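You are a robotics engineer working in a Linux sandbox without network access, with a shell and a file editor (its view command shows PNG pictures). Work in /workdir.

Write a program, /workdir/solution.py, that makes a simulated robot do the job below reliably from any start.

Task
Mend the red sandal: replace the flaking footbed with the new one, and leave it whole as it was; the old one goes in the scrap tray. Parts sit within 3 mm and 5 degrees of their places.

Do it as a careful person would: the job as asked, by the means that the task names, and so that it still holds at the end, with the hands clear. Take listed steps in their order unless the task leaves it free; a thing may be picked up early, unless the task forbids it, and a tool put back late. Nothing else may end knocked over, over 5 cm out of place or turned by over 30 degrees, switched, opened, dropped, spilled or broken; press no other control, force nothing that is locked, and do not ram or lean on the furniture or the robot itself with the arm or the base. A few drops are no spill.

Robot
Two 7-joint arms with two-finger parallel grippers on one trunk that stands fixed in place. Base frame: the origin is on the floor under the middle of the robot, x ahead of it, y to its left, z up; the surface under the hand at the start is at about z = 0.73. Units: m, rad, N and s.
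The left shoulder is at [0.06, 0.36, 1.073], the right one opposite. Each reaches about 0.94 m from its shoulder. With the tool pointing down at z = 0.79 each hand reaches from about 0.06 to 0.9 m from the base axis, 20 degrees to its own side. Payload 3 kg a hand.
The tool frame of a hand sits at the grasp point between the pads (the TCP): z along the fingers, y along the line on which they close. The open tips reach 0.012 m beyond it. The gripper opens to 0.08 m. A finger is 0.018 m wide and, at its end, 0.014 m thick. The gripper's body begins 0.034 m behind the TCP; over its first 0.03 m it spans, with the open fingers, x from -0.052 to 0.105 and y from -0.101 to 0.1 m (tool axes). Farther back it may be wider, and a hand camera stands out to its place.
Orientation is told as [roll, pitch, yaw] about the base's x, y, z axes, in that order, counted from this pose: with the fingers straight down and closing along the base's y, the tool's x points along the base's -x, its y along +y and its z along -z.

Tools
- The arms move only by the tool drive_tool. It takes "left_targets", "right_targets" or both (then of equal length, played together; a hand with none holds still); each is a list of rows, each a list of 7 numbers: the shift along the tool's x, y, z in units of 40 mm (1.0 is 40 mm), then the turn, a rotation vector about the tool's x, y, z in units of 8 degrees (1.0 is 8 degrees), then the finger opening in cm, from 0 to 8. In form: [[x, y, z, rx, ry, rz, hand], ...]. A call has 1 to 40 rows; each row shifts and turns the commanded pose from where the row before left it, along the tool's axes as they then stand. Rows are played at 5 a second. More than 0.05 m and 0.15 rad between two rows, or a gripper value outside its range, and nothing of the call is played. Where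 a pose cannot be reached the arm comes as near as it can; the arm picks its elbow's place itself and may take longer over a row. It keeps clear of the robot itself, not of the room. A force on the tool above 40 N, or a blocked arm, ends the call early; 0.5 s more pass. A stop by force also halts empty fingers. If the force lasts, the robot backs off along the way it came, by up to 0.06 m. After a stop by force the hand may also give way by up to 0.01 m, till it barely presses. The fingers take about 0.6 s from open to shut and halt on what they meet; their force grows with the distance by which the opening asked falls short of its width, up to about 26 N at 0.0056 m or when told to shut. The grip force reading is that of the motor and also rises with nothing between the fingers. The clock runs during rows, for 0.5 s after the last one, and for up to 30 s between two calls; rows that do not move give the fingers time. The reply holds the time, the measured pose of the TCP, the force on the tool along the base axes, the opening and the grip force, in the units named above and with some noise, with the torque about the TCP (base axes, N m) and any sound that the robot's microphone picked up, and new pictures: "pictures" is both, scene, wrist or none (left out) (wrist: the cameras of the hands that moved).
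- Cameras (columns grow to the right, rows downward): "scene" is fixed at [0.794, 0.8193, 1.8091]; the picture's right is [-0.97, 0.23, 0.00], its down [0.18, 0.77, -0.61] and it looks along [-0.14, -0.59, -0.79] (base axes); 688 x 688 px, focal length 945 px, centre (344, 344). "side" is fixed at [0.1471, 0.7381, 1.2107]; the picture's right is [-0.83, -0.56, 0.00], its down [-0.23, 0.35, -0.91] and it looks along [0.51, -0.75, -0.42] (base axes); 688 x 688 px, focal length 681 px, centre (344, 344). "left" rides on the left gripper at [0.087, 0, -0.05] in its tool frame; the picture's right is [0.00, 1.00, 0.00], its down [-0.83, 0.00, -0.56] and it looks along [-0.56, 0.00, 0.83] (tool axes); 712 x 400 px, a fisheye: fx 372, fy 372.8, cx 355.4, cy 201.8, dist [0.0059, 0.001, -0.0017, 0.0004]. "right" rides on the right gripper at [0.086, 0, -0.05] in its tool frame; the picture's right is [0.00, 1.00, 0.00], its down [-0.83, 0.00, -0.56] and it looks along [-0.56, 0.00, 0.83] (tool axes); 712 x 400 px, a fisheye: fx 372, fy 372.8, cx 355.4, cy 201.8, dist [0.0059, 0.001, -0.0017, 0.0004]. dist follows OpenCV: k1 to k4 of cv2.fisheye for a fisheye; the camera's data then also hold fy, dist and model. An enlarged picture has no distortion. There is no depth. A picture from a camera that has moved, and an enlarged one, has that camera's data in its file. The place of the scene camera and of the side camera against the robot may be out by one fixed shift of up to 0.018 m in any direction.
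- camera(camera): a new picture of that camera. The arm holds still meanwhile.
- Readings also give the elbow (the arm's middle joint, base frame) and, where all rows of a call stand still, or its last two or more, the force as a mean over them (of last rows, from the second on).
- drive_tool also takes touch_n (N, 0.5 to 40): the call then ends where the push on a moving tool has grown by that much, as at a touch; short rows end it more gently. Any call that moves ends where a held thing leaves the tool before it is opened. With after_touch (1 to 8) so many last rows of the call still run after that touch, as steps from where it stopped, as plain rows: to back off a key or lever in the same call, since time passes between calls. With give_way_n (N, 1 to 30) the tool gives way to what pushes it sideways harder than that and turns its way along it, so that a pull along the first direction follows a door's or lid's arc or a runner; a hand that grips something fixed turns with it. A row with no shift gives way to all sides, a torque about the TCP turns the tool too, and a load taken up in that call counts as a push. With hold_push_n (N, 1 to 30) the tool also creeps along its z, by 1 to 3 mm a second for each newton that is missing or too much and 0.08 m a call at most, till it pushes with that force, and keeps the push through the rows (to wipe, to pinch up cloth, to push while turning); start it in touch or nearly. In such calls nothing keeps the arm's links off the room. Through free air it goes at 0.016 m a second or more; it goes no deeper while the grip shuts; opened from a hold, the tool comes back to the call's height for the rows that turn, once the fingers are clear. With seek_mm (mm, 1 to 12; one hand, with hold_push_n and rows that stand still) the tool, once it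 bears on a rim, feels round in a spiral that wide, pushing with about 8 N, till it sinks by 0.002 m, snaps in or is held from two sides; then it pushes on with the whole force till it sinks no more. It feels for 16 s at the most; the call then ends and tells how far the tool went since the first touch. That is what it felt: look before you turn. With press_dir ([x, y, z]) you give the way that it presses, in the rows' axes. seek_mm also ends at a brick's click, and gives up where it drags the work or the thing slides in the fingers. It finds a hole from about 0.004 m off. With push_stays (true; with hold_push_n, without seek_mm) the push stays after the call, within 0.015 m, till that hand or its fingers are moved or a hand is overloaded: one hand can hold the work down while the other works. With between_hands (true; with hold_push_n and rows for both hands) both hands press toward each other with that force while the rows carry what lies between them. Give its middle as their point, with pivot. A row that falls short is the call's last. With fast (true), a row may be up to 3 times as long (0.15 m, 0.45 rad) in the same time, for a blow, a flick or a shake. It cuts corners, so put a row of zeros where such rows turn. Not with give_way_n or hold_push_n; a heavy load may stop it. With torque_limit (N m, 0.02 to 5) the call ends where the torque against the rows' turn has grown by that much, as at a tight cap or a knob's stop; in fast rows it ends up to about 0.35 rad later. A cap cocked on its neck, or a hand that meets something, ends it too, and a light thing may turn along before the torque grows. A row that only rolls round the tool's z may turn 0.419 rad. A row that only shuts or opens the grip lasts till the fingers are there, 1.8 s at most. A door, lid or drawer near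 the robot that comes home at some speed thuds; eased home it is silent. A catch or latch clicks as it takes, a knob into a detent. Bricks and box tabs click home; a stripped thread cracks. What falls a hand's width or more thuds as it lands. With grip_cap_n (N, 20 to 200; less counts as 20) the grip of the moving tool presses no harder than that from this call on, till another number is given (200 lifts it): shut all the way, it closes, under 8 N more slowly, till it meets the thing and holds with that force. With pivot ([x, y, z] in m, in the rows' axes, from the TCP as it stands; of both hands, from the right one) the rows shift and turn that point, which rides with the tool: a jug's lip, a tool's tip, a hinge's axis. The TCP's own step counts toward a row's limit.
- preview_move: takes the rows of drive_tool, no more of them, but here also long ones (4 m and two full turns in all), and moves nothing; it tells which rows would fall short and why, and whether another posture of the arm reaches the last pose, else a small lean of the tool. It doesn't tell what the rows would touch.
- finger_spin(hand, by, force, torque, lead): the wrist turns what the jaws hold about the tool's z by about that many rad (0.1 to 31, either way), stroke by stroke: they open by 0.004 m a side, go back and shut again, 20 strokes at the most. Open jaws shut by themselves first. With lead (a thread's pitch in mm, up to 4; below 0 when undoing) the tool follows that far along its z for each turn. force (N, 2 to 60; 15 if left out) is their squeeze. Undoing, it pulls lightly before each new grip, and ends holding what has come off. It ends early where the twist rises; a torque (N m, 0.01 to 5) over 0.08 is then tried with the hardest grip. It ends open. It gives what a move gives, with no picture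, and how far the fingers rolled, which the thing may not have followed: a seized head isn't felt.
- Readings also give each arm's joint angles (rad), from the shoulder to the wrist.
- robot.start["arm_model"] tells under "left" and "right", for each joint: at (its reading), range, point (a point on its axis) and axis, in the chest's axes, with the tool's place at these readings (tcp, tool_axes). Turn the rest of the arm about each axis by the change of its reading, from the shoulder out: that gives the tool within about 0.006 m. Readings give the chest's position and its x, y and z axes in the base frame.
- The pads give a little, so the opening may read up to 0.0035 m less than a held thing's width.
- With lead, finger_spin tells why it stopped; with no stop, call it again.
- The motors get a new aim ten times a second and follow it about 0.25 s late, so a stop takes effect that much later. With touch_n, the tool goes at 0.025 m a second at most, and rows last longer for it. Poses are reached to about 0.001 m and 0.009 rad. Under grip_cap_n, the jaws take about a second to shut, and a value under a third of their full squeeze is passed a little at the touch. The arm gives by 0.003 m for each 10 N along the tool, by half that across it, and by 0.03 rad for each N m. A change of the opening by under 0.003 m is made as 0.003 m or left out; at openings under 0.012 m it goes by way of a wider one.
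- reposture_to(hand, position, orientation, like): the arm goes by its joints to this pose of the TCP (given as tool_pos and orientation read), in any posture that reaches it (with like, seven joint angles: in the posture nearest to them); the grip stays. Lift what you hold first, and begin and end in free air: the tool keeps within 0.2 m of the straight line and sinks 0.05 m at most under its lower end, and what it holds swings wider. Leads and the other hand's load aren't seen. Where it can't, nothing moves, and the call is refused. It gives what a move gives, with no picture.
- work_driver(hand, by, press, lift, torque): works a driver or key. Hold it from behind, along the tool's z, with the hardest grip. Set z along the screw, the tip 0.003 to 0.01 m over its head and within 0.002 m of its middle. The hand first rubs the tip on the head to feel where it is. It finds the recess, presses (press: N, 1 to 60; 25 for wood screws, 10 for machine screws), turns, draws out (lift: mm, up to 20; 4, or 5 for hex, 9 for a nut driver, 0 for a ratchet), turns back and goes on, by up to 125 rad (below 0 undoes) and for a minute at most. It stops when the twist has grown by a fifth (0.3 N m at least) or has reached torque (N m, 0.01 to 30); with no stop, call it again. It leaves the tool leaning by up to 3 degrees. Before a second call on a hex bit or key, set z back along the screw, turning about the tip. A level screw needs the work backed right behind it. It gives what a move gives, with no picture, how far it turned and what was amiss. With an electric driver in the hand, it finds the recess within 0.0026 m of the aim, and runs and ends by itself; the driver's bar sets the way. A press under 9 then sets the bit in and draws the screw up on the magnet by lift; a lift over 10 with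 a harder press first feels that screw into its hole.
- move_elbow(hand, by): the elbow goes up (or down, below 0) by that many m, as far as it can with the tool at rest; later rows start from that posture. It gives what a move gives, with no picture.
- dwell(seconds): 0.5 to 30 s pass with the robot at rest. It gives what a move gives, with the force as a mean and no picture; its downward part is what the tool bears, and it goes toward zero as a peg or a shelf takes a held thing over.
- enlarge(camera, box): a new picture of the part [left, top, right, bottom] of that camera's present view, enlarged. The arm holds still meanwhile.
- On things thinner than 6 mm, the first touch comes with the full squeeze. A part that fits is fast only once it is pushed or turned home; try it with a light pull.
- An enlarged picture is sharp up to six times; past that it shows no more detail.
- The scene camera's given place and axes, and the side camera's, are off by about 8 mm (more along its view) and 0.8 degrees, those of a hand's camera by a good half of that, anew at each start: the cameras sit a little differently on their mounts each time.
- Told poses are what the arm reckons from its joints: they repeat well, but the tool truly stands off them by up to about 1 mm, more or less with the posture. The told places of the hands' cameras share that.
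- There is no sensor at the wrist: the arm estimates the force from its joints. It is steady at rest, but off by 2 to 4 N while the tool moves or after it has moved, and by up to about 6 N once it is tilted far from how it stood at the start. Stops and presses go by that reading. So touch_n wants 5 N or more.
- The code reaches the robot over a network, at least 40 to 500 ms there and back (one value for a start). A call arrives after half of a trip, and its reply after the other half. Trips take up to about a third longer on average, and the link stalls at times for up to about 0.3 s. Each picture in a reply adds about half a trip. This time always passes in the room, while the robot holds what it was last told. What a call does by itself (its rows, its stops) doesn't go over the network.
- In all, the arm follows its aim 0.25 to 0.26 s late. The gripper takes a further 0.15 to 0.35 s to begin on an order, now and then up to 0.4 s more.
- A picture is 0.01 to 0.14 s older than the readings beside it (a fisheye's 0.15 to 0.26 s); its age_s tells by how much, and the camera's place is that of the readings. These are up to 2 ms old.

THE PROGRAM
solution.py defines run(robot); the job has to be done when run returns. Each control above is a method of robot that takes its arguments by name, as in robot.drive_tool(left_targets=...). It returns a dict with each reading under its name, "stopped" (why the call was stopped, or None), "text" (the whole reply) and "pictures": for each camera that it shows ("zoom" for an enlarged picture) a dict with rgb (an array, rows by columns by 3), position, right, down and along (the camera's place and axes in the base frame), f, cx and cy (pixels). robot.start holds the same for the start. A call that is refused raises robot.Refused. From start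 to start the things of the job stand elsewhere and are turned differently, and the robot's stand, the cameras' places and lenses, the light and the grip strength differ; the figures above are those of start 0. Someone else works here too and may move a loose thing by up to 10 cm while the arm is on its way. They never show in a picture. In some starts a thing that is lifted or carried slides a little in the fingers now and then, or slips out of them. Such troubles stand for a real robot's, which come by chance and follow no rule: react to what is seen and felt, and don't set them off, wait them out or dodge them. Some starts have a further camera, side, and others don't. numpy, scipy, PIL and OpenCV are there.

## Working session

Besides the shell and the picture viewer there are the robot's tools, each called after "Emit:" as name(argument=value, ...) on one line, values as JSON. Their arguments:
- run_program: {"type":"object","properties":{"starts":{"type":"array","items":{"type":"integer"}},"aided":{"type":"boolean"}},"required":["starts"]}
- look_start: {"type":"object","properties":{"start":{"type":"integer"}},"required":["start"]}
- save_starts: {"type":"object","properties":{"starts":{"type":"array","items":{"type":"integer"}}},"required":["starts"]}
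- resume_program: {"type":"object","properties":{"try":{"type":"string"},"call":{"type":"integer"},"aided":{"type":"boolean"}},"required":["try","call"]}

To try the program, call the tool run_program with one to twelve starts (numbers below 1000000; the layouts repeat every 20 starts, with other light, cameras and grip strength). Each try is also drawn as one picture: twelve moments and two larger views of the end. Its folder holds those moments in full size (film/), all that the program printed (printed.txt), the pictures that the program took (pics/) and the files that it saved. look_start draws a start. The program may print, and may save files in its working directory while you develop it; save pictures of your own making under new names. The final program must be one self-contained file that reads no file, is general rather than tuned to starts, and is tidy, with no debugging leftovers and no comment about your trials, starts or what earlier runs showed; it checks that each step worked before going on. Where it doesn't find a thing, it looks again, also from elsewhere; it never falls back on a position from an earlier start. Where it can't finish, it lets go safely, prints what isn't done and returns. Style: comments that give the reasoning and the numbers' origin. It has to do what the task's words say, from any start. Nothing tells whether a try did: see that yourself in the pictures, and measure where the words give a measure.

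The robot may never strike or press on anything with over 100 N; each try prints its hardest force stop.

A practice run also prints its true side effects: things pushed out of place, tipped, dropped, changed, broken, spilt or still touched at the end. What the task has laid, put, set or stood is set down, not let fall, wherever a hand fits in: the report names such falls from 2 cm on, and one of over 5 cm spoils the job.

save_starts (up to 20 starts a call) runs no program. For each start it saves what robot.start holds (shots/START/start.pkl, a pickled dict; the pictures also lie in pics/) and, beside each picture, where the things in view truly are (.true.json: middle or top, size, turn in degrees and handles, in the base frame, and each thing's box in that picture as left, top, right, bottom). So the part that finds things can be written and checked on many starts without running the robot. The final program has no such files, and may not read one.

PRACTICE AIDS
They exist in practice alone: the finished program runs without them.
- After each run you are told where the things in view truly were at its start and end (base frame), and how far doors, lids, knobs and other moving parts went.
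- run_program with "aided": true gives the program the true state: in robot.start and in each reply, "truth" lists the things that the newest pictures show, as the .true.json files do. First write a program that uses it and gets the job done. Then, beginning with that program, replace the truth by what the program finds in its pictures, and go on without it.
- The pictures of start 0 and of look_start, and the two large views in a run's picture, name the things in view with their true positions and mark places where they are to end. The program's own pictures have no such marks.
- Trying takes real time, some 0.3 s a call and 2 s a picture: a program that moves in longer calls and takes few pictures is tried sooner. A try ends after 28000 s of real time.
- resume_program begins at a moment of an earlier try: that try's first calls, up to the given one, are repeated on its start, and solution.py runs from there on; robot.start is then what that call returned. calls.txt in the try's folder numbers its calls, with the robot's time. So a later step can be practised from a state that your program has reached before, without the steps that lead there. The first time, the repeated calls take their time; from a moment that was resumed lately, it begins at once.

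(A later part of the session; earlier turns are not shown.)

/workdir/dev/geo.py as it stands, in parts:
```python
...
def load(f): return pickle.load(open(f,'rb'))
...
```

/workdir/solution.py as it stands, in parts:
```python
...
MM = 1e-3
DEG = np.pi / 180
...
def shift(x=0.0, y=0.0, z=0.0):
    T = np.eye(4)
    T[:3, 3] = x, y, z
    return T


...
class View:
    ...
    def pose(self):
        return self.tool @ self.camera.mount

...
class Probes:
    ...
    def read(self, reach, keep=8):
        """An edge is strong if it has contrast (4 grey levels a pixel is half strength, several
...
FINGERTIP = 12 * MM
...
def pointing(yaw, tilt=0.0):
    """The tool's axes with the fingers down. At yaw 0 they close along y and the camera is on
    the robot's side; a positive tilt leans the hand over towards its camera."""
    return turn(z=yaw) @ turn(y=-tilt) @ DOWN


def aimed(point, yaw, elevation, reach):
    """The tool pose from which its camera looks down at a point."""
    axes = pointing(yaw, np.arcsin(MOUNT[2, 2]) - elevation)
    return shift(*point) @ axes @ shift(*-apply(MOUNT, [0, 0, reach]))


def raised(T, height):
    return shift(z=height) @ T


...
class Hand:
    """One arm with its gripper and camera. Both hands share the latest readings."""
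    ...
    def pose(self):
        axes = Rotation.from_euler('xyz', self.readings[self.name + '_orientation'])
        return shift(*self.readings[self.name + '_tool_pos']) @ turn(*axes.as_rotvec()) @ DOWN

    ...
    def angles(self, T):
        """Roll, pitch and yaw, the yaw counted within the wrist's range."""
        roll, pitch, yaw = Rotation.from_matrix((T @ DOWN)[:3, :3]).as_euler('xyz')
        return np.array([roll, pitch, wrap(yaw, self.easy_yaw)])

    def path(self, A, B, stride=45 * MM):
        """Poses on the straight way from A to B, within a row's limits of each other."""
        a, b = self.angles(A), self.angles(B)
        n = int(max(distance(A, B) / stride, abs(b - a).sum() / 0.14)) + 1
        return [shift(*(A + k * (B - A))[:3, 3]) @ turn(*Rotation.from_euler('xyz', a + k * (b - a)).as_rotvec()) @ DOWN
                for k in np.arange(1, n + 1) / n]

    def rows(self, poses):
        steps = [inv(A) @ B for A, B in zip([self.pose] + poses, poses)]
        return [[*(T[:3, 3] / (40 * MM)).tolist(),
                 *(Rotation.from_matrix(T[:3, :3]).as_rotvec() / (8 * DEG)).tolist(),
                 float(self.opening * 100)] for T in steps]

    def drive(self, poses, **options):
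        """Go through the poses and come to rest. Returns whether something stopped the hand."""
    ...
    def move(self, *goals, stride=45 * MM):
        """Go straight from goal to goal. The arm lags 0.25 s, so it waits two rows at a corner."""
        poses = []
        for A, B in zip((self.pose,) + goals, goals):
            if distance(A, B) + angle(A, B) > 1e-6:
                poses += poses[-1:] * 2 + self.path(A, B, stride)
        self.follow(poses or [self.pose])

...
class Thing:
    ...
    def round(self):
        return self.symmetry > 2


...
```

```bash
cd /workdir; for s in 21 25 26 28 29 30 31 32; do echo "=== $s"; cat runs/014_start$s/printed.txt | head -3; tail -n 9 runs/014_start$s/spy.txt | cut -c1-420; done; grep -h "preview:" runs/014_start*/spy.txt | cut -c1-200 | sed 's/^\[[^]]*\]//' | sort | uniq -c | sort -rn | head -20
```

```text
=== 21
Not done: the heel pad does not go down on its seat
[249 441s]   fit 61 <genexpr> heel pad sup 0.47 moved [-2.7 -0.3  2.1] [ 1.4 -1.   0.1] err [ 0.3  2.6 -1.5] yaw -1/-1 tilt 1/1
[249 441s]   fit 62 track red sandal sole sup 0.60 moved [-0.4  1.2  0.5] [ 0.  -0.1 -0.2] err [-0.6  0.4  1.2] yaw -1/-1 tilt 0/0
[253 448s]   settle off [ 0.5 -0.2 -0.2] 0.39 deg
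[254 450s]   creep right  at [0.412 0.002 0.769] [ 1. -1. 59.] off [-0.4  0.1 -0.1] F 2.3
[256 450s]   fit 63 <genexpr> heel pad sup 0.40 moved [-0.1 -0.1  0.1] [ 0.5 -0.3  0. ] err [-1.   0.7  0.6] yaw -1/-1 tilt 0/1
[256 450s]   fit 64 <genexpr> heel pad sup 0.54 moved [-3.3 -0.2  2.3] [ 0.5 -2.2  0. ] err [ 0.5  3.2 -1.5] yaw -1/-1 tilt 2/1
[256 450s]   !! put_on the heel pad does not go down on its seat
[256 450s]      gaps [77.3, 32.8] [array([0.381, 0.339, 1.012]), array([0.412, 0.002, 0.769])]
[259 450s] end real 994 cpu 32 {'drive_tool': (175, 812), 'camera': (50, 93), 'preview_move': (21, 18), 'enlarge': (13, 24)} elbows [-0.3931, 0.4522]
=== 25
Not done: the new footbed is not to be seen in the fingers
[221 368s] put_on ['the new footbed'] real 862
[225 375s]   fit 49 track new footbed sup 0.71 moved [ 0.7  0.1 -0.7] [0.1 0.1 0. ] err [ 0.2 -0.4  1.1] yaw 0/0 tilt 0/0
[227 381s]   creep left  at [0.799 0.287 0.752] [-0.  0.  0.] off [-1.   0.6  0.1] F 0.0
[229 384s]   shut left gap 60.7 gf 20.7
[232 390s]   fit 50 <genexpr> new footbed sup 0.07 moved [-1.7 -0.4 -0. ] [-0.2 -0.1  0.5] err [ 0.3 -0.1  2. ] yaw -1/-2 tilt 0/12
[232 390s]   fit 51 <genexpr> new footbed sup 0.13 moved [-2.7 -0.2 -0.2] [ 0.2  6.6 -0.1] err [1.7 0.  2.1] yaw 0/-2 tilt 6/12
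[232 390s]   !! put_on the new footbed is not to be seen in the fingers
[232 390s]      gaps [60.0, 76.7] [array([0.572, 0.106, 0.784]), array([ 0.379, -0.339,  1.01 ])]
[235 390s] end real 899 cpu 29 {'drive_tool': (161, 745), 'camera': (44, 84), 'preview_move': (20, 11), 'enlarge': (10, 18)} elbows [-0.3991, 0.4019]
=== 26
Not done: the scrap tray is not where it was
[12 12s]   fit 6 detect scrap tray sup 0.06 moved [ 1.2  1.4 -0.2] [ 0.  -0.   2.8] err [ 23.2 -29.6  -0.2] yaw 33/-101 tilt 0/0
[12 12s]   fit 7 detect new footbed sup 0.61 moved [2.  5.4 1.2] [-0.   0.3  0. ] err [0.  0.4 1.7] yaw 0/0 tilt 0/0
[12 12s]   fit 8 detect new footbed sup 0.13 moved [  0.8 -11.9   2.5] [ 0.  -0.1  0.3] err [-31.2  -1.9   3. ] yaw 160/0 tilt 0/0
[12 12s]   fit 9 detect new footbed sup 0.12 moved [9.2 2.6 3.9] [-0.  -0.2 10.8] err [ 7.2 -2.4  4.4] yaw -19/0 tilt 0/0
[32 59s]   calibrate 6 views sup 0.57 err [ 0.6 -0.4  0.5] yaw -95/-95 tilt 0/0 [array([0.3, 1.8, 6.9]), array([-1.1,  1.8,  0.7])]
[32 59s]   fit 10 track scrap tray sup 0.25 moved [ 0.  -1.   0.4] [ 0.1  0.3 -0.1] err [ 3.2 -2.1 -4. ] yaw 170/-101 tilt 1/0
[32 59s]   !! get_bearings the scrap tray is not where it was
[32 59s]      gaps [80.2, 80.2] [array([0.379, 0.339, 1.01 ]), array([0.521, 0.008, 0.943])]
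[35 59s] end real 130 cpu 23 {'drive_tool': (14, 52), 'camera': (15, 33), 'preview_move': (6, 3)} elbows [-0.3919, 0.3531]
=== 28
Not done: the right hand was stopped (stopped in row 13 (right hand): the arm was blocked (forearm on something outside); the commanded pose is now the measured one)
[12 16s]   fit 5 detect scrap tray sup 0.08 moved [-4.2  7.8 -0.2] [-0.1 -0.  -4.9] err [ 5.8 13.8 -0.2] yaw 55/-73 tilt 0/0
[12 16s]   fit 6 detect scrap tray sup 0.10 moved [ 3.   7.3 -2. ] [0.1 0.  2.5] err [13.  -1.7 -2. ] yaw 173/-73 tilt 0/0
[12 16s]   fit 7 detect new footbed sup 0.63 moved [0.4 5.1 1.8] [ 0.1  0.1 -0. ] err [-1.6  0.1  2.3] yaw -0/0 tilt 0/0
[12 16s]   fit 8 detect new footbed sup 0.15 moved [11.4  0.8  2.7] [  0.   -0.2 -10.3] err [-20.6  -4.2   3.2] yaw 160/0 tilt 0/0
[12 16s]   fit 9 detect new footbed sup 0.32 moved [1.9 0.3 5.6] [0.2 0.2 3.6] err [-180.1 -229.7    6.1] yaw -46/0 tilt 0/0
[13 16s]     ['the right forearm leant on something, up to 16 N', 'stopped in row 13 (right hand): the arm was blocked (forearm on something outside); the commanded pose is now the measured one']
[13 36s]   !! get_bearings the right hand was stopped (stopped in row 13 (right hand): the arm was blocked (forearm on something outside); the commanded pose is now the measured one)
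[13 36s]      gaps [80.1, 80.1] [array([0.415, 0.24 , 1.063]), array([ 0.381, -0.339,  1.011])]
[16 36s] end real 77 cpu 17 {'drive_tool': (7, 26), 'camera': (9, 19)} elbows [-0.405, 0.358]
=== 29
Not done: the old footbed does not go down into the tray
[205 368s]   fit 45 track scrap tray sup 0.63 moved [-1.7 -6.2  1.1] [-0.1 -0.  -2.3] err [-1.8 -8.1 -5.9] yaw 165/-103 tilt 1/0
[207 372s]   fit 46 <genexpr> flaking footbed sup 0.57 moved [-0.  0. -0.] [-0. -0. -0.] err [ 0.6 -0.2  0.3] yaw -15/-15 tilt 1/1
[207 372s]   fit 47 <genexpr> flaking footbed sup 0.57 moved [-0.   0.  -0.1] [-0.  -0.1 -0. ] err [ 0.6 -0.2  0.4] yaw -15/-15 tilt 1/1
[211 377s]   settle off [ 0.2  0.1 -0.6] 0.43 deg
[212 377s]     ["stopped in row 10 (right hand): the force on the tool changed by as much as was asked; the commanded pose now lies on the row's line, as far along as the tool got"]
[212 380s]   creep right stopped at [ 0.59  -0.341  0.747] [ -1.  -0. -15.] off [ 0.5 -0.1  2.4] F 0.5
[212 380s]   !! scrap the old footbed does not go down into the tray
[212 380s]      gaps [50.2, 60.4] [array([0.38, 0.34, 1.01]), array([ 0.59 , -0.341,  0.747])]
[215 380s] end real 881 cpu 31 {'drive_tool': (145, 721), 'camera': (41, 82), 'preview_move': (19, 15), 'enlarge': (10, 20)} elbows [-0.4361, 0.3732]
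=== 30
Not done: the sandal cannot be held down
[69 140s] set_aside ['the left front cap'] real 366
[72 143s]   fit 18 track red sandal sole sup 0.58 moved [-1.2  1.2 -0.2] [ 0.1 -0.2 -0.2] err [-2.4  0.4 -0.5] yaw -3/-2 tilt 0/0
[74 150s]   creep left  at [0.556 0.071 0.772] [ -0. -18. -92.] off [-0.7 -0.4 -0.3] F 0.7
[76 152s]   shut left gap 12.7 gf 34.5
[80 158s]     ['right hand out of reach, approached as far as the arm can: row 3 (row 3: the arm would meet the other arm; short by 0.003 m and 0.0 rad)']
[90 173s]   press right F 0.4 [5.531e-01 4.000e-04 8.145e-01]
[90 173s]   !! set_aside the sandal cannot be held down
[90 173s]      gaps [12.7, 0.0] [array([0.557, 0.071, 0.773]), array([0.553, 0.   , 0.814])]
[93 173s] end real 493 cpu 28 {'drive_tool': (59, 378), 'camera': (21, 52), 'preview_move': (11, 11), 'enlarge': (2, 4)} elbows [-0.402, 0.35]
=== 31
Not done: something is in the way at the toe strap
[261 512s]   fit 65 track red sandal sole sup 0.58 moved [ 0.4  0.1 -0.3] [-0.   0.1 -0.1] err [ 0.4 -0.4  0.3] yaw -3/-3 tilt 0/0
[261 512s]   fit 66 put_on heel pad sup 0.65 moved [-0.1 -0.1  0. ] [ 0.2 -0.2  0. ] err [ 0.4  0.2 -0.1] yaw -3/-10 tilt 0/0
[261 512s] put_on ['the toe strap'] real 1167
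[265 521s]   fit 67 track toe strap sup 0.81 moved [ 0.1  0.  -0.2] [-0.1 -0.  -0. ] err [-0.   0.8 -0.1] yaw -3/-3 tilt 0/0
[267 524s]     ["stopped in row 13 (right hand): the force on the tool changed by as much as was asked; the commanded pose now lies on the row's line, as far along as the tool got"]
[267 527s]   creep right stopped at [ 0.684 -0.013  0.784] [ 0. -0. 87.] off [-0.4  0.8 12.1] F 1.7
[267 527s]   !! put_on something is in the way at the toe strap
[267 527s]      gaps [50.2, 53.8] [array([0.38, 0.34, 1.01]), array([ 0.684, -0.013,  0.784])]
[270 527s] end real 1185 cpu 37 {'drive_tool': (182, 970), 'camera': (52, 108), 'preview_move': (22, 24), 'enlarge': (14, 29)} elbows [-0.3919, 0.423]
=== 32
Not done: the heel pad does not go down on its seat
[260 441s]   fit 61 <genexpr> heel pad sup 0.56 moved [-4.2 -0.3  1.8] [ 0.2 -1.   0.1] err [ 2.4 -1.3 -1. ] yaw -1/-15 tilt 1/0
[260 441s]   fit 62 track red sandal sole sup 0.65 moved [-0.3 -0.2  0.1] [-0.2 -0.1  0. ] err [0.  0.3 1.1] yaw -0/0 tilt 0/0
[262 445s]   settle off [-0.1 -0.2  0.2] 0.17 deg
[263 447s]   creep right  at [0.407 0.002 0.769] [ -0.  -1. -30.] off [-0.3  0.1  0. ] F 0.9
[265 447s]   fit 63 <genexpr> heel pad sup 0.43 moved [-0.1 -0.   0.1] [0.1 0.1 0. ] err [-0.3 -0.4  0.5] yaw -0/-14 tilt 1/1
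[265 447s]   fit 64 <genexpr> heel pad sup 0.57 moved [-3.2 -0.   1.9] [ 0.2 -1.9  0.1] err [ 2.2 -1.8 -1.3] yaw -0/-14 tilt 2/1
[265 447s]   !! put_on the heel pad does not go down on its seat
[265 447s]      gaps [77.1, 32.8] [array([0.38 , 0.34 , 1.011]), array([0.407, 0.002, 0.769])]
[268 447s] end real 1007 cpu 37 {'drive_tool': (184, 839), 'camera': (50, 83), 'preview_move': (21, 12), 'enlarge': (13, 20)} elbows [-0.3979, 0.4012]
```

```bash
cd /workdir; cat > dev/x1.py <<'E'

def run(robot):
    rd = dict(robot.start); L, R = Hand(robot, rd, 'left'), Hand(robot, rd, 'right'); L.opening = 0; R.opening = 0
    def st(tag): print(tag, [(np.round(h.pose[:3,3],3).tolist(), rd[h.name+'_joint angles'], rd[h.name+'_elbow']) for h in (L,R)])
    def spot(y, tilt, dev, x=0.555):
        return shift(x, y, 0.795) @ pointing((90+dev)*DEG, tilt*DEG) @ shift(-9*MM, 0, -FINGERTIP)
    def scan():
        for tilt in (28, 35, 42):
            out = []
            for dev in (-25, 0, 25):
                ps = [spot(-0.08, tilt, dev), spot(0.05, tilt, dev)]
                stages = [T for A, B in zip([R.pose] + ps, ps) for T in R.path(A, B, 1.0)[::-8][::-1]]
                t = robot.preview_move(right_targets=R.rows(stages))['text']
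                import re
                out.append((dev, len(stages), re.findall(r'row (\d+): ([^;]*); short by ([\d.]+) m and ([\d.]+)', t) or t[:60]))
            print('  tilt', tilt, out)
    st('start'); scan()
    R.move(spot(-0.08, 35, 0) @ shift(z=-0.03)); st('near'); scan()
    for h, by in ((L, -0.02), (L, -0.03), (R, 0.05), (L, 0.1)):
        r = robot.move_elbow(hand=h.name, by=by); rd.update(r); print([l for l in r['text'].split('\n') if not l.startswith(('left_', 'right_', 'chest'))]); st('elbow %s %s' % (h.name, by)); scan()
E
python3 - <<'P'
import glob
s='\n\n'.join(open(f).read() for f in sorted(glob.glob('/workdir/src/[a-d]_*.py')))+open('/workdir/dev/x1.py').read()
open('/workdir/solution.py','w').write(s)
P
sed -n 70,82p runs/014_start30/calls.txt
```

```text
70 141.5 s preview_move
71 143.3 s drive_tool
72 143.6 s camera
73 145.2 s drive_tool
74 149.8 s drive_tool
75 151.0 s drive_tool
76 152.4 s drive_tool
77 152.7 s preview_move
78 155.6 s drive_tool
79 157.5 s drive_tool
80 159.6 s drive_tool
81 161.5 s drive_tool
82 163.1 s drive_tool
```

Emit:
resume_program(try="014_start30", call=76, aided=true)

```text
start 30: the program ran to its end; ended at 179 s after 59 calls; force stops 0; side effects: rs cap1 is still touched; picture: runs/015_start30/film.png
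truly, at the start (base frame, m): red sandal sole middle [0.505, 0.047, 0.747], turned -112.0 degrees; new footbed middle [0.622, 0.34, 0.748], turned 0.0 degrees; heel pad middle [0.539, 0.13, 0.757], turned -112.0 degrees; toe strap middle [0.485, -0.004, 0.775], turned -112.0 degrees; ankle strap middle [0.534, 0.119, 0.786], turned -112.0 degrees; brass cap middle [0.431, 0.018, 0.763], turned -112.0 degrees; brass cap middle [0.539, -0.026, 0.763], turned -112.0 degrees; brass cap middle [0.482, 0.121, 0.763], turned -112.0 degrees; brass cap middle [0.573, 0.084, 0.763], turned -112.0 degrees; flaking footbed middle [0.505, 0.047, 0.751], turned -112.0 degrees; scrap tray top [0.618, -0.223, 0.734], turned -95.0 degrees; scrap tray middle [0.618, -0.223, 0.745], turned -95.0 degrees; leaflet middle [0.878, 0.132, 0.863], turned -90.0 degrees
truly, at the end (base frame, m): red sandal sole middle [0.5, 0.012, 0.747], turned -2.0 degrees; new footbed middle [0.622, 0.34, 0.748], turned 0.0 degrees; heel pad middle [0.41, 0.016, 0.757], turned -7.0 degrees; toe strap middle [0.555, 0.01, 0.775], turned -1.0 degrees; ankle strap middle [0.422, 0.016, 0.786], turned -2.0 degrees; brass cap middle [0.553, -0.048, 0.763], turned -2.0 degrees; brass cap middle [0.557, 0.068, 0.763], turned -2.0 degrees; brass cap middle [0.439, -0.035, 0.763], turned -2.0 degrees; brass cap middle [0.416, 0.107, 0.736], turned -1.0 degrees; flaking footbed middle [0.5, 0.012, 0.751], turned -2.0 degrees; scrap tray top [0.618, -0.223, 0.734], turned -95.0 degrees; scrap tray middle [0.618, -0.223, 0.745], turned -95.0 degrees; leaflet middle [0.878, 0.132, 0.863], turned -90.0 degrees
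in reach'), (25, 2, 'every row is in reach')]
['clock: 162.6']
elbow left -0.02 [([0.556, 0.071, 0.773], [-0.079, 0.677, 0.525, 2.182, -0.103, 0.257, -1.185], [0.316, 0.3389, 1.2748]), ([0.554, -0.097, 0.834], [-0.045, 0.463, 0.476, 2.238, 0.979, 0.435, -2.098], [0.2679, -0.331, 1.3232])]
  tilt 28 [(-25, 2, 'every row is in reach'), (0, 2, 'every row is in reach'), (25, 2, 'every row is in reach')]
  tilt 35 [(-25, 2, 'every row is in reach'), (0, 2, 'every row is in reach'), (25, 2, 'every row is in reach')]
  tilt 42 [(-25, 2, 'every row is in reach'), (0, 2, 'every row is in reach'), (25, 2, 'every row is in reach')]
['clock: 166.9']
elbow left -0.03 [([0.556, 0.071, 0.773], [-0.319, 0.801, 0.716, 2.149, -0.618, 0.326, -0.817], [0.334, 0.3932, 1.248]), ([0.555, -0.097, 0.834], [-0.045, 0.463, 0.476, 2.238, 0.979, 0.435, -2.098], [0.2679, -0.331, 1.3232])]
  tilt 28 [(-25, 2, 'every row is in reach'), (0, 2, 'every row is in reach'), (25, 2, 'every row is in reach')]
  tilt 35 [(-25, 2, 'every row is in reach'), (0, 2, 'every row is in reach'), (25, 2, 'every row is in reach')]
  tilt 42 [(-25, 2, 'every row is in reach'), (0, 2, 'every row is in reach'), (25, 2, 'every row is in reach')]
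['clock: 171.1', 'right hand out of reach, approached as far as the arm can: row 1']
elbow right 0.05 [([0.556, 0.071, 0.773], [-0.319, 0.801, 0.716, 2.15, -0.616, 0.325, -0.819], [0.334, 0.3932, 1.248]), ([0.555, -0.097, 0.834], [0.257, 0.422, 0.168, 2.218, 1.14, 0.541, -2.185], [0.2538, -0.295, 1.3282])]
  tilt 28 [(-25, 2, 'every row is in reach'), (0, 2, 'every row is in reach'), (25, 2, 'every row is in reach')]
  tilt 35 [(-25, 2, 'every row is in reach'), (0, 2, 'every row is in reach'), (25, 2, 'every row is in reach')]
  tilt 42 [(-25, 2, 'every row is in reach'), (0, 2, 'every row is in reach'), (25, 2, 'every row is in reach')]
['clock: 175.7', 'left hand out of reach, approached as far as the arm can: row 1']
elbow left 0.1 [([0.556, 0.071, 0.773], [0.077, 0.63, 0.408, 2.178, 0.22, 0.264, -1.426], [0.3042, 0.308, 1.284]), ([0.555, -0.097, 0.834], [0.255, 0.422, 0.169, 2.218, 1.138, 0.539, -2.183], [0.2538, -0.295, 1.3282])]
  tilt 28 [(-25, 2, 'every row is in reach'), (0, 2, 'every row is in reach'), (25, 2, 'every row is in reach')]
  tilt 35 [(-25, 2, 'every row is in reach'), (0, 2, 'every row is in reach'), (25, 2, 'every row is in reach')]
  tilt 42 [(-25, 2, 'every row is in reach'), (0, 2, 'every row is in reach'), (25, 2, 'every row is in reach')]
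```

```bash
cd /workdir; cat runs/015_start30/printed.txt | cut -c1-400
```

```text
start [([0.557, 0.072, 0.773], [0.316, 0.592, 0.202, 2.154, 0.562, 0.312, -1.665], [0.2859, 0.2679, 1.29]), ([0.381, -0.341, 1.01], [-0.297, -0.693, 0.372, 2.84, 0.288, 0.981, -1.218], [-0.0681, -0.2899, 1.365])]
  tilt 28 [(-25, 2, [('2', 'the arm would meet the other arm', '0.008', '0.0')]), (0, 2, 'every row is in reach'), (25, 3, 'every row is in reach')]
  tilt 35 [(-25, 2, 'every row is in reach'), (0, 3, 'every row is in reach'), (25, 3, 'every row is in reach')]
  tilt 42 [(-25, 2, 'every row is in reach'), (0, 3, 'every row is in reach'), (25, 3, 'every row is in reach')]
near [([0.557, 0.071, 0.773], [0.316, 0.592, 0.204, 2.154, 0.562, 0.312, -1.665], [0.2859, 0.2679, 1.29]), ([0.555, -0.097, 0.834], [-0.044, 0.463, 0.475, 2.238, 0.977, 0.436, -2.096], [0.2679, -0.331, 1.3232])]
  tilt 28 [(-25, 2, [('2', 'the arm would meet the other arm', '0.008', '0.0')]), (0, 2, 'every row is in reach'), (25, 2, 'every row is in reach')]
  tilt 35 [(-25, 2, 'every row is in reach'), (0, 2, 'every row is in reach'), (25, 2, 'every row is in reach')]
  tilt 42 [(-25, 2, 'every row is in reach'), (0, 2, 'every row is in reach'), (25, 2, 'every row is in reach')]
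['clock: 162.6']
elbow left -0.02 [([0.556, 0.071, 0.773], [-0.079, 0.677, 0.525, 2.182, -0.103, 0.257, -1.185], [0.316, 0.3389, 1.2748]), ([0.554, -0.097, 0.834], [-0.045, 0.463, 0.476, 2.238, 0.979, 0.435, -2.098], [0.2679, -0.331, 1.3232])]
  tilt 28 [(-25, 2, 'every row is in reach'), (0, 2, 'every row is in reach'), (25, 2, 'every row is in reach')]
  tilt 35 [(-25, 2, 'every row is in reach'), (0, 2, 'every row is in reach'), (25, 2, 'every row is in reach')]
  tilt 42 [(-25, 2, 'every row is in reach'), (0, 2, 'every row is in reach'), (25, 2, 'every row is in reach')]
['clock: 166.9']
elbow left -0.03 [([0.556, 0.071, 0.773], [-0.319, 0.801, 0.716, 2.149, -0.618, 0.326, -0.817], [0.334, 0.3932, 1.248]), ([0.555, -0.097, 0.834], [-0.045, 0.463, 0.476, 2.238, 0.979, 0.435, -2.098], [0.2679, -0.331, 1.3232])]
  tilt 28 [(-25, 2, 'every row is in reach'), (0, 2, 'every row is in reach'), (25, 2, 'every row is in reach')]
  tilt 35 [(-25, 2, 'every row is in reach'), (0, 2, 'every row is in reach'), (25, 2, 'every row is in reach')]
  tilt 42 [(-25, 2, 'every row is in reach'), (0, 2, 'every row is in reach'), (25, 2, 'every row is in reach')]
['clock: 171.1', 'right hand out of reach, approached as far as the arm can: row 1']
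elbow right 0.05 [([0.556, 0.071, 0.773], [-0.319, 0.801, 0.716, 2.15, -0.616, 0.325, -0.819], [0.334, 0.3932, 1.248]), ([0.555, -0.097, 0.834], [0.257, 0.422, 0.168, 2.218, 1.14, 0.541, -2.185], [0.2538, -0.295, 1.3282])]
  tilt 28 [(-25, 2, 'every row is in reach'), (0, 2, 'every row is in reach'), (25, 2, 'every row is in reach')]
  tilt 35 [(-25, 2, 'every row is in reach'), (0, 2, 'every row is in reach'), (25, 2, 'every row is in reach')]
  tilt 42 [(-25, 2, 'every row is in reach'), (0, 2, 'every row is in reach'), (25, 2, 'every row is in reach')]
['clock: 175.7', 'left hand out of reach, approached as far as the arm can: row 1']
elbow left 0.1 [([0.556, 0.071, 0.773], [0.077, 0.63, 0.408, 2.178, 0.22, 0.264, -1.426], [0.3042, 0.308, 1.284]), ([0.555, -0.097, 0.834], [0.255, 0.422, 0.169, 2.218, 1.138, 0.539, -2.183], [0.2538, -0.295, 1.3282])]
  tilt 28 [(-25, 2, 'every row is in reach'), (0, 2, 'every row is in reach'), (25, 2, 'every row is in reach')]
  tilt 35 [(-25, 2, 'every row is in reach'), (0, 2, 'every row is in reach'), (25, 2, 'every row is in reach')]
  tilt 42 [(-25, 2, 'every row is in reach'), (0, 2, 'every row is in reach'), (25, 2, 'every row is in reach')]
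```

```bash
cd /workdir; cat > dev/x1.py <<'E'

def run(robot):
    rd = dict(robot.start); L, R = Hand(robot, rd, 'left'), Hand(robot, rd, 'right'); L.opening = 0; R.opening = 0
    def st(tag): print(tag, [(np.round(h.pose[:3,3],4).tolist(), np.round(h.angles(h.pose)/DEG).tolist(), rd[h.name+'_joint angles'], rd[h.name+'_elbow']) for h in (L,R)])
    def pv(tag, poses):
        print('  ', tag, robot.preview_move(right_targets=R.rows(poses))['text'][:260].replace('\n', ' '))
    def scan():
        P = R.pose
        pv('down10', [raised(P, -0.01)]); pv('down 8x', [raised(P, -0.0012*k) for k in range(1, 9)])
        pv('in 20', [shift(y=0.02) @ P]); pv('in 50', [shift(y=0.05) @ P]); pv('in 10x', [shift(y=0.004*k) @ P for k in range(1, 11)])
    st('start'); scan()
    for h, by in ((L, -0.015), (R, -0.015)):
        r = robot.move_elbow(hand=h.name, by=by); rd.update(r); print([l for l in r['text'].split('\n') if not l.startswith(('left_', 'right_', 'chest'))]); st('elbow %s %s' % (h.name, by)); scan()
        R.drive([raised(R.pose, -0.002)]);  print([l for l in rd['text'].split('\n') if not l.startswith(('left_', 'right_', 'chest'))]); st('down 2')
    robot.camera(camera='scene')
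E
python3 - <<'P'
import glob
s='\n\n'.join(open(f).read() for f in sorted(glob.glob('/workdir/src/[a-d]_*.py')))+open('/workdir/dev/x1.py').read()
open('/workdir/solution.py','w').write(s)
P
```

```text
(no output)
```

Emit:
resume_program(try="014_start30", call=80, aided=true)

```text
start 30: the program ran to its end; ended at 170 s after 20 calls; force stops 0; side effects: rs cap1 is still touched; picture: runs/016_start30/film.png
truly, at the start (base frame, m): red sandal sole middle [0.505, 0.047, 0.747], turned -112.0 degrees; new footbed middle [0.622, 0.34, 0.748], turned 0.0 degrees; heel pad middle [0.539, 0.13, 0.757], turned -112.0 degrees; toe strap middle [0.485, -0.004, 0.775], turned -112.0 degrees; ankle strap middle [0.534, 0.119, 0.786], turned -112.0 degrees; brass cap middle [0.431, 0.018, 0.763], turned -112.0 degrees; brass cap middle [0.539, -0.026, 0.763], turned -112.0 degrees; brass cap middle [0.482, 0.121, 0.763], turned -112.0 degrees; brass cap middle [0.573, 0.084, 0.763], turned -112.0 degrees; flaking footbed middle [0.505, 0.047, 0.751], turned -112.0 degrees; scrap tray top [0.618, -0.223, 0.734], turned -95.0 degrees; scrap tray middle [0.618, -0.223, 0.745], turned -95.0 degrees; leaflet middle [0.878, 0.132, 0.863], turned -90.0 degrees
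truly, at the end (base frame, m): red sandal sole middle [0.5, 0.012, 0.747], turned -2.0 degrees; new footbed middle [0.622, 0.34, 0.748], turned 0.0 degrees; heel pad middle [0.41, 0.016, 0.757], turned -7.0 degrees; toe strap middle [0.555, 0.01, 0.775], turned -1.0 degrees; ankle strap middle [0.422, 0.015, 0.786], turned -2.0 degrees; brass cap middle [0.553, -0.048, 0.763], turned -2.0 degrees; brass cap middle [0.557, 0.068, 0.763], turned -2.0 degrees; brass cap middle [0.439, -0.035, 0.763], turned -2.0 degrees; brass cap middle [0.416, 0.107, 0.736], turned -1.0 degrees; flaking footbed middle [0.5, 0.012, 0.751], turned -2.0 degrees; scrap tray top [0.618, -0.223, 0.734], turned -95.0 degrees; scrap tray middle [0.618, -0.223, 0.745], turned -95.0 degrees; leaflet middle [0.878, 0.132, 0.863], turned -90.0 degrees
, 2.154, 0.562, 0.312, -1.663], [0.286, 0.268, 1.2899]), ([0.5531, 0.0004, 0.817], [-1.0, -35.0, 88.0], [0.764, 0.553, -0.18, 2.058, 1.401, 0.567, -2.147], [0.2401, -0.208, 1.2989])]
   down10 right hand would fall short: row 1 (row 1: the arm would meet the other arm; short by 0.01 m and 0.0 rad; another posture of the arm reaches the last pose)
   down 8x every row is in reach
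   in 20 right hand would fall short: row 1 (row 1: the arm would meet the other arm; short by 0.02 m and 0.0 rad; another posture of the arm reaches the last pose)
   in 50 right hand would fall short: row 1 (row 1: the arm would meet the other arm; short by 0.05 m and 0.0 rad; another posture of the arm reaches the last pose)
   in 10x right hand would fall short: row 1, 2, 3, 4, 5, 6, 7, 8, 9, 10 (row 1: the arm would meet the other arm; short by 0.004 m and 0.0 rad; another posture of the arm reaches the last pose)
['clock: 163.1']
elbow left -0.015 [([0.5562, 0.0707, 0.7729], [0.0, -18.0, -93.0], [-0.007, 0.653, 0.473, 2.183, 0.044, 0.255, -1.293], [0.3112, 0.324, 1.2791]), ([0.5531, 0.0005, 0.817], [-1.0, -35.0, 88.0], [0.764, 0.553, -0.18, 2.058, 1.401, 0.567, -2.147], [0.2401, -0.208, 1.2989])]
   down10 every row is in reach
   down 8x every row is in reach
   in 20 every row is in reach
   in 50 every row is in reach
   in 10x every row is in reach
['clock: 165.7', "right joints allow a turn about the tool's z of: [4.189, -1.571]"]
down 2 [([0.5562, 0.0709, 0.7729], [0.0, -18.0, -92.0], [-0.007, 0.653, 0.473, 2.183, 0.045, 0.255, -1.293], [0.3112, 0.324, 1.2791]), ([0.5532, 0.0007, 0.8148], [-1.0, -35.0, 88.0], [0.763, 0.559, -0.178, 2.054, 1.405, 0.565, -2.15], [0.2409, -0.207, 1.298])]
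['clock: 167.2']
elbow right -0.015 [([0.5563, 0.0711, 0.7729], [0.0, -18.0, -92.0], [-0.007, 0.653, 0.473, 2.183, 0.045, 0.255, -1.295], [0.3112, 0.324, 1.2791]), ([0.5532, 0.0007, 0.8143], [-1.0, -35.0, 88.0], [1.084, 0.627, -0.532, 2.049, 1.552, 0.731, -2.171], [0.2112, -0.1649, 1.2868])]
   down10 every row is in reach
   down 8x every row is in reach
   in 20 every row is in reach
   in 50 every row is in reach
   in 10x every row is in reach
['clock: 169.9', "right joints allow a turn about the tool's z of: [4.189, -1.396]"]
down 2 [([0.5563, 0.0711, 0.7729], [0.0, -18.0, -93.0], [-0.007, 0.653, 0.473, 2.183, 0.045, 0.255, -1.295], [0.3112, 0.324, 1.2791]), ([0.5532, 0.0003, 0.8123], [-1.0, -35.0, 88.0], [1.08, 0.632, -0.529, 2.047, 1.555, 0.731, -2.175], [0.212, -0.1638, 1.2859])]
```

```bash
cd /workdir; cat > dev/x1.py <<'E'
import pickle
def run(robot):
    rd = dict(robot.start); L, R = Hand(robot, rd, 'left'), Hand(robot, rd, 'right'); log = []
    def st(tag, h=None):
        h = h or R
        log.append((tag, h.name, h.pose, rd[h.name+'_joint angles'], rd[h.name+'_elbow']))
        print(tag, np.round(h.pose[:3,3],3).tolist(), np.round(h.angles(h.pose)/DEG).tolist(), rd[h.name+'_joint angles'], rd[h.name+'_elbow'], rd['clock'], [l[:200] for l in rd['text'].split('\n') if not l.startswith(('left', 'right_', 'right joints', 'chest', 'clock'))])
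    st('start')
    def go(T):
        R.drive(R.path(R.pose, T)); st('move')
    P = lambda x, y, z, yaw, tilt=0: shift(x, y, z) @ pointing(yaw*DEG, tilt*DEG)
    for x, y, e in ((0.82, 0.18, 70), (0.62, 0.32, 85), (0.40, 0.24, 85)): go(aimed([x, -y, 0.73], 0, e*DEG, 0.42))
    for T in (P(.5,-.26,1.0,0), P(.5,-.26,1.0,60), P(.5,-.26,1.0,120), P(.5,-.26,1.0,60), P(.5,0,.9,60), P(.5,0,.9,-60), P(.5,0,.9,60), P(.5,0,.9,180), P(.5,-.06,.9,90,18), P(.5,-.06,.9,90,35), P(.5,-.26,1.0,60), P(.5,0,.9,0), P(.6,-.3,.9,0)): go(T)
    rd.update(robot.move_elbow(hand='right', by=0.1)); st('up')
    rd.update(robot.move_elbow(hand='right', by=-0.005)); st('down')
    rd.update(robot.move_elbow(hand='right', by=0.1)); st('up')
    go(P(.55,-.06,.9,90,18))
    for d in (-0.3, 0.3, 0.3, -0.3):
        q = np.array(rd['right_joint angles']) + d * np.array([1, 0, -1, 0, 0, 0, 0])
        try: rd.update(robot.reposture_to(hand='right', position=list(rd['right_tool_pos']), orientation=list(rd['right_orientation']), like=q.tolist())); st('repost %s' % d)
        except robot.Refused as e: print('refused', e)
    rd.update(robot.move_elbow(hand='right', by=0.1)); st('up')
    rd.update(robot.move_elbow(hand='right', by=-0.01)); st('down')
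    pickle.dump((log, robot.start['arm_model'], robot.start['chest position']), open('log.pkl', 'wb'))
E
python3 - <<'P'
import glob
s='\n\n'.join(open(f).read() for f in sorted(glob.glob('/workdir/src/[a-d]_*.py')))+open('/workdir/dev/x1.py').read()
open('/workdir/solution.py','w').write(s)
P
python3 - <<'P'
import pickle
for k in range(20):
    s=pickle.load(open(f'/workdir/shots/{k}/start.pkl','rb')); print(k,s['left_tool_pos'],s['right_tool_pos'],s['left_orientation'],s['right_orientation'],s['right_elbow'],s['chest position'])
P
```

```text
0 [0.5235, 0.3281, 1.0453] [0.5436, -0.1784, 0.9821] [0.0, 0.0, 0.0] [0.0, 0.0, 0.0] [0.1441, -0.329, 1.387] [0.0, -0.0001, 1.0729]
1 [0.5257, 0.1, 0.9892] [0.5068, -0.3816, 0.986] [0.0, -0.002, 0.0] [0.0, 0.0, 0.0] [0.0849, -0.3598, 1.399] [0.0001, -0.0001, 1.0731]
2 [0.4702, 0.3159, 1.0119] [0.6107, -0.2139, 0.9789] [0.0, 0.0, -0.002] [0.0, 0.0, 0.0] [0.192, -0.329, 1.37] [0.0002, -0.0002, 1.0729]
3 [0.5206, 0.3108, 1.0611] [0.5516, -0.1378, 0.9717] [0.0, 0.0, 0.002] [0.0, 0.0, 0.0] [0.165, -0.3161, 1.3789] [0.0002, 0.0001, 1.0731]
4 [0.6291, 0.1091, 1.0258] [0.4804, -0.2901, 1.0092] [0.0, 0.0, 0.0] [0.0, 0.005, -0.002] [0.0499, -0.3541, 1.399] [-0.0001, 0.0001, 1.073]
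5 [0.5577, 0.19, 1.0675] [0.5353, -0.2648, 1.0611] [0.0, 0.0, 0.0] [0.0, 0.0, 0.0] [0.0851, -0.35, 1.3981] [0.0001, 0.0, 1.073]
6 [0.6458, 0.2607, 1.0293] [0.6134, -0.2384, 1.0161] [-0.002, -0.002, 0.0] [0.0, 0.0, 0.0] [0.1751, -0.3382, 1.3782] [-0.0001, 0.0003, 1.0729]
7 [0.4802, 0.068, 1.0111] [0.4739, -0.3059, 1.093] [0.0, -0.002, -0.002] [0.002, -0.003, -0.005] [0.0068, -0.3561, 1.395] [0.0002, -0.0, 1.073]
8 [0.4623, 0.2734, 0.9985] [0.408, -0.042, 1.0784] [0.0, 0.0, 0.0] [0.0, 0.0, 0.0] [0.06, -0.349, 1.3991] [0.0001, -0.0001, 1.0729]
9 [0.6639, 0.2035, 1.0328] [0.5818, -0.2453, 1.0652] [0.0, 0.0, 0.0] [0.0, 0.002, 0.0] [0.1301, -0.344, 1.3919] [-0.0001, 0.0, 1.073]
10 [0.5549, 0.2439, 1.051] [0.5122, -0.199, 1.0466] [0.0, 0.0, 0.0] [0.0, 0.0, 0.0] [0.084, -0.3461, 1.3981] [-0.0001, -0.0002, 1.0731]
11 [0.6522, 0.2178, 1.0638] [0.5877, -0.3646, 1.0369] [0.001, 0.0, 0.0] [0.0, 0.0, 0.0] [0.135, -0.361, 1.3912] [-0.0, 0.0, 1.073]
12 [0.5487, 0.2053, 1.0608] [0.5667, -0.2728, 1.015] [0.0, -0.002, 0.0] [0.0, 0.001, 0.0] [0.1311, -0.347, 1.392] [0.0001, 0.0001, 1.0731]
13 [0.6176, 0.2361, 1.0538] [0.492, -0.1617, 1.0159] [0.0, 0.0, 0.0] [0.0, -0.002, 0.002] [0.0899, -0.341, 1.3979] [0.0, -0.0, 1.073]
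14 [0.5245, 0.2326, 1.0598] [0.5756, -0.2325, 1.044] [0.0, 0.0, 0.0] [-0.002, 0.002, 0.0] [0.1339, -0.3409, 1.391] [0.0001, 0.0, 1.0731]
15 [0.5215, 0.2891, 1.0212] [0.5139, -0.1599, 1.0534] [0.0, 0.0, 0.0] [0.002, 0.0, -0.004] [0.095, -0.3398, 1.3969] [-0.0001, -0.0002, 1.0729]
16 [0.5128, 0.1612, 0.9942] [0.5772, -0.3109, 1.043] [0.0, -0.001, 0.0] [-0.002, 0.0, 0.004] [0.126, -0.353, 1.3932] [0.0, -0.0001, 1.0728]
17 [0.5707, 0.2918, 1.0761] [0.6037, -0.2937, 1.0229] [0.0, 0.0, 0.0] [0.0, 0.0, 0.0] [0.1578, -0.3479, 1.3842] [-0.0001, 0.0001, 1.073]
18 [0.5214, 0.2929, 1.0327] [0.5807, -0.1755, 1.0799] [0.0, 0.002, 0.0] [0.0, 0.0, 0.0] [0.1401, -0.3319, 1.388] [-0.0, 0.0001, 1.073]
19 [0.5264, 0.2427, 1.0749] [0.6774, -0.1373, 1.0522] [0.002, 0.0, -0.002] [0.0, 0.0, 0.0] [0.236, -0.3029, 1.3419] [0.0001, -0.0001, 1.073]
```

Emit:
run_program(starts=[29], aided=true)

```text
start 29: the program ran to its end; ended at 61 s after 26 calls; force stops 0; side effects: none; picture: runs/017_start29/film.png
truly, at the start (base frame, m): red sandal sole middle [0.554, 0.012, 0.747], turned -55.0 degrees; new footbed middle [0.672, 0.24, 0.748], turned 0.0 degrees; heel pad middle [0.502, 0.086, 0.757], turned -55.0 degrees; toe strap middle [0.586, -0.032, 0.775], turned -55.0 degrees; ankle strap middle [0.509, 0.076, 0.786], turned -55.0 degrees; brass cap middle [0.538, -0.066, 0.763], turned -55.0 degrees; brass cap middle [0.633, 0.001, 0.763], turned -55.0 degrees; brass cap middle [0.479, 0.033, 0.763], turned -55.0 degrees; brass cap middle [0.559, 0.09, 0.763], turned -55.0 degrees; flaking footbed middle [0.554, 0.012, 0.751], turned -55.0 degrees; scrap tray top [0.614, -0.335, 0.734], turned -103.0 degrees; scrap tray middle [0.614, -0.335, 0.745],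 turned -103.0 degrees
truly, at the end (base frame, m): red sandal sole middle [0.554, 0.012, 0.747], turned -55.0 degrees; new footbed middle [0.672, 0.24, 0.748], turned 0.0 degrees; heel pad middle [0.502, 0.086, 0.757], turned -55.0 degrees; toe strap middle [0.586, -0.032, 0.775], turned -55.0 degrees; ankle strap middle [0.509, 0.076, 0.786], turned -55.0 degrees; brass cap middle [0.538, -0.066, 0.763], turned -55.0 degrees; brass cap middle [0.633, 0.001, 0.763], turned -55.0 degrees; brass cap middle [0.479, 0.033, 0.763], turned -55.0 degrees; brass cap middle [0.559, 0.09, 0.763], turned -55.0 degrees; flaking footbed middle [0.554, 0.012, 0.751], turned -55.0 degrees; scrap tray top [0.614, -0.335, 0.734], turned -103.0 degrees; scrap tray middle [0.614, -0.335, 0.745], turned -103.0 degrees; leaflet middle [0.931, 0.035, 0.863], turned -92.0 degrees
[0.5, 0.0, 0.9] [0.0, 0.0, -60.0] [0.731, 0.3, -0.045, 2.154, 0.023, 0.682, 1.712] [0.1911, -0.2481, 1.3511] 23.9 []
move [0.5, 0.0, 0.9] [0.0, 0.0, 60.0] [0.433, 0.314, 0.257, 2.142, -0.122, 0.707, -0.276] [0.209, -0.2681, 1.349] 27.9 []
move [0.5, -0.0, 0.9] [-0.0, 0.0, 180.0] [0.15, 0.351, 0.541, 2.145, -0.274, 0.709, -2.267] [0.2259, -0.292, 1.346] 32.1 []
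move [0.5, -0.06, 0.9] [-0.0, -18.0, 90.0] [0.068, 0.204, 0.501, 2.388, 0.4, 0.435, -1.363] [0.1923, -0.311, 1.368] 35.9 []
move [0.499, -0.059, 0.9] [0.0, -35.0, 90.0] [-0.164, 0.244, 0.712, 2.389, 0.993, 0.445, -1.951] [0.204, -0.3291, 1.3652] 37.5 []
move [0.5, -0.261, 1.0] [0.0, -0.0, 60.0] [-0.335, -0.227, 0.552, 2.484, 0.161, 0.857, -0.944] [0.072, -0.318, 1.397] 40.5 []
move [0.5, 0.001, 0.899] [-0.0, -0.0, 0.0] [0.023, 0.389, 0.674, 2.138, -0.367, 0.73, 0.939] [0.238, -0.3041, 1.3409] 43.1 []
move [0.6, -0.3, 0.9] [-0.0, -0.0, 0.0] [-0.456, 0.284, 0.564, 2.239, -0.244, 0.674, 0.281] [0.2192, -0.389, 1.357] 45.9 []
up [0.6, -0.3, 0.9] [-0.0, -0.0, 0.0] [-0.456, 0.284, 0.564, 2.239, -0.244, 0.674, 0.281] [0.2192, -0.389, 1.357] 47.0 ['right hand out of reach, approached as far as the arm can: row 1']
down [0.6, -0.3, 0.9] [-0.0, -0.0, 0.0] [-0.456, 0.284, 0.564, 2.239, -0.244, 0.674, 0.281] [0.2192, -0.389, 1.357] 48.1 []
up [0.6, -0.3, 0.9] [-0.0, -0.0, 0.0] [-0.456, 0.284, 0.564, 2.239, -0.244, 0.674, 0.281] [0.2192, -0.389, 1.357] 49.3 ['right hand out of reach, approached as far as the arm can: row 1']
move [0.551, -0.061, 0.901] [0.0, -18.0, 90.0] [-0.538, 0.543, 1.025, 2.231, -0.346, 0.508, -0.892] [0.2679, -0.4019, 1.3222] 53.0 []
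repost -0.3 [0.551, -0.061, 0.901] [0.0, -18.0, 90.0] [-0.637, 0.651, 1.122, 2.215, -0.557, 0.555, -0.745] [0.2809, -0.431, 1.3029] 54.3 []
repost 0.3 [0.551, -0.062, 0.901] [0.0, -18.0, 90.0] [-0.553, 0.559, 1.038, 2.229, -0.375, 0.511, -0.871] [0.27, -0.4059, 1.3189] 55.5 []
repost 0.3 [0.551, -0.062, 0.9] [0.0, -18.0, 90.0] [-0.452, 0.478, 0.942, 2.238, -0.195, 0.485, -0.995] [0.2588, -0.382, 1.3311] 56.8 []
repost -0.3 [0.551, -0.063, 0.9] [0.0, -18.0, 90.0] [-0.552, 0.555, 1.035, 2.231, -0.374, 0.51, -0.873] [0.2691, -0.4061, 1.3192] 58.0 []
up [0.55, -0.061, 0.9] [0.0, -18.0, 90.0] [-0.253, 0.382, 0.756, 2.243, 0.059, 0.476, -1.176] [0.2418, -0.3492, 1.344] 59.5 ['right hand out of reach, approached as far as the arm can: row 1']
down [0.551, -0.062, 0.9] [0.0, -18.0, 90.0] [-0.365, 0.429, 0.86, 2.243, -0.075, 0.478, -1.08] [0.251, -0.366, 1.338] 60.8 []
```

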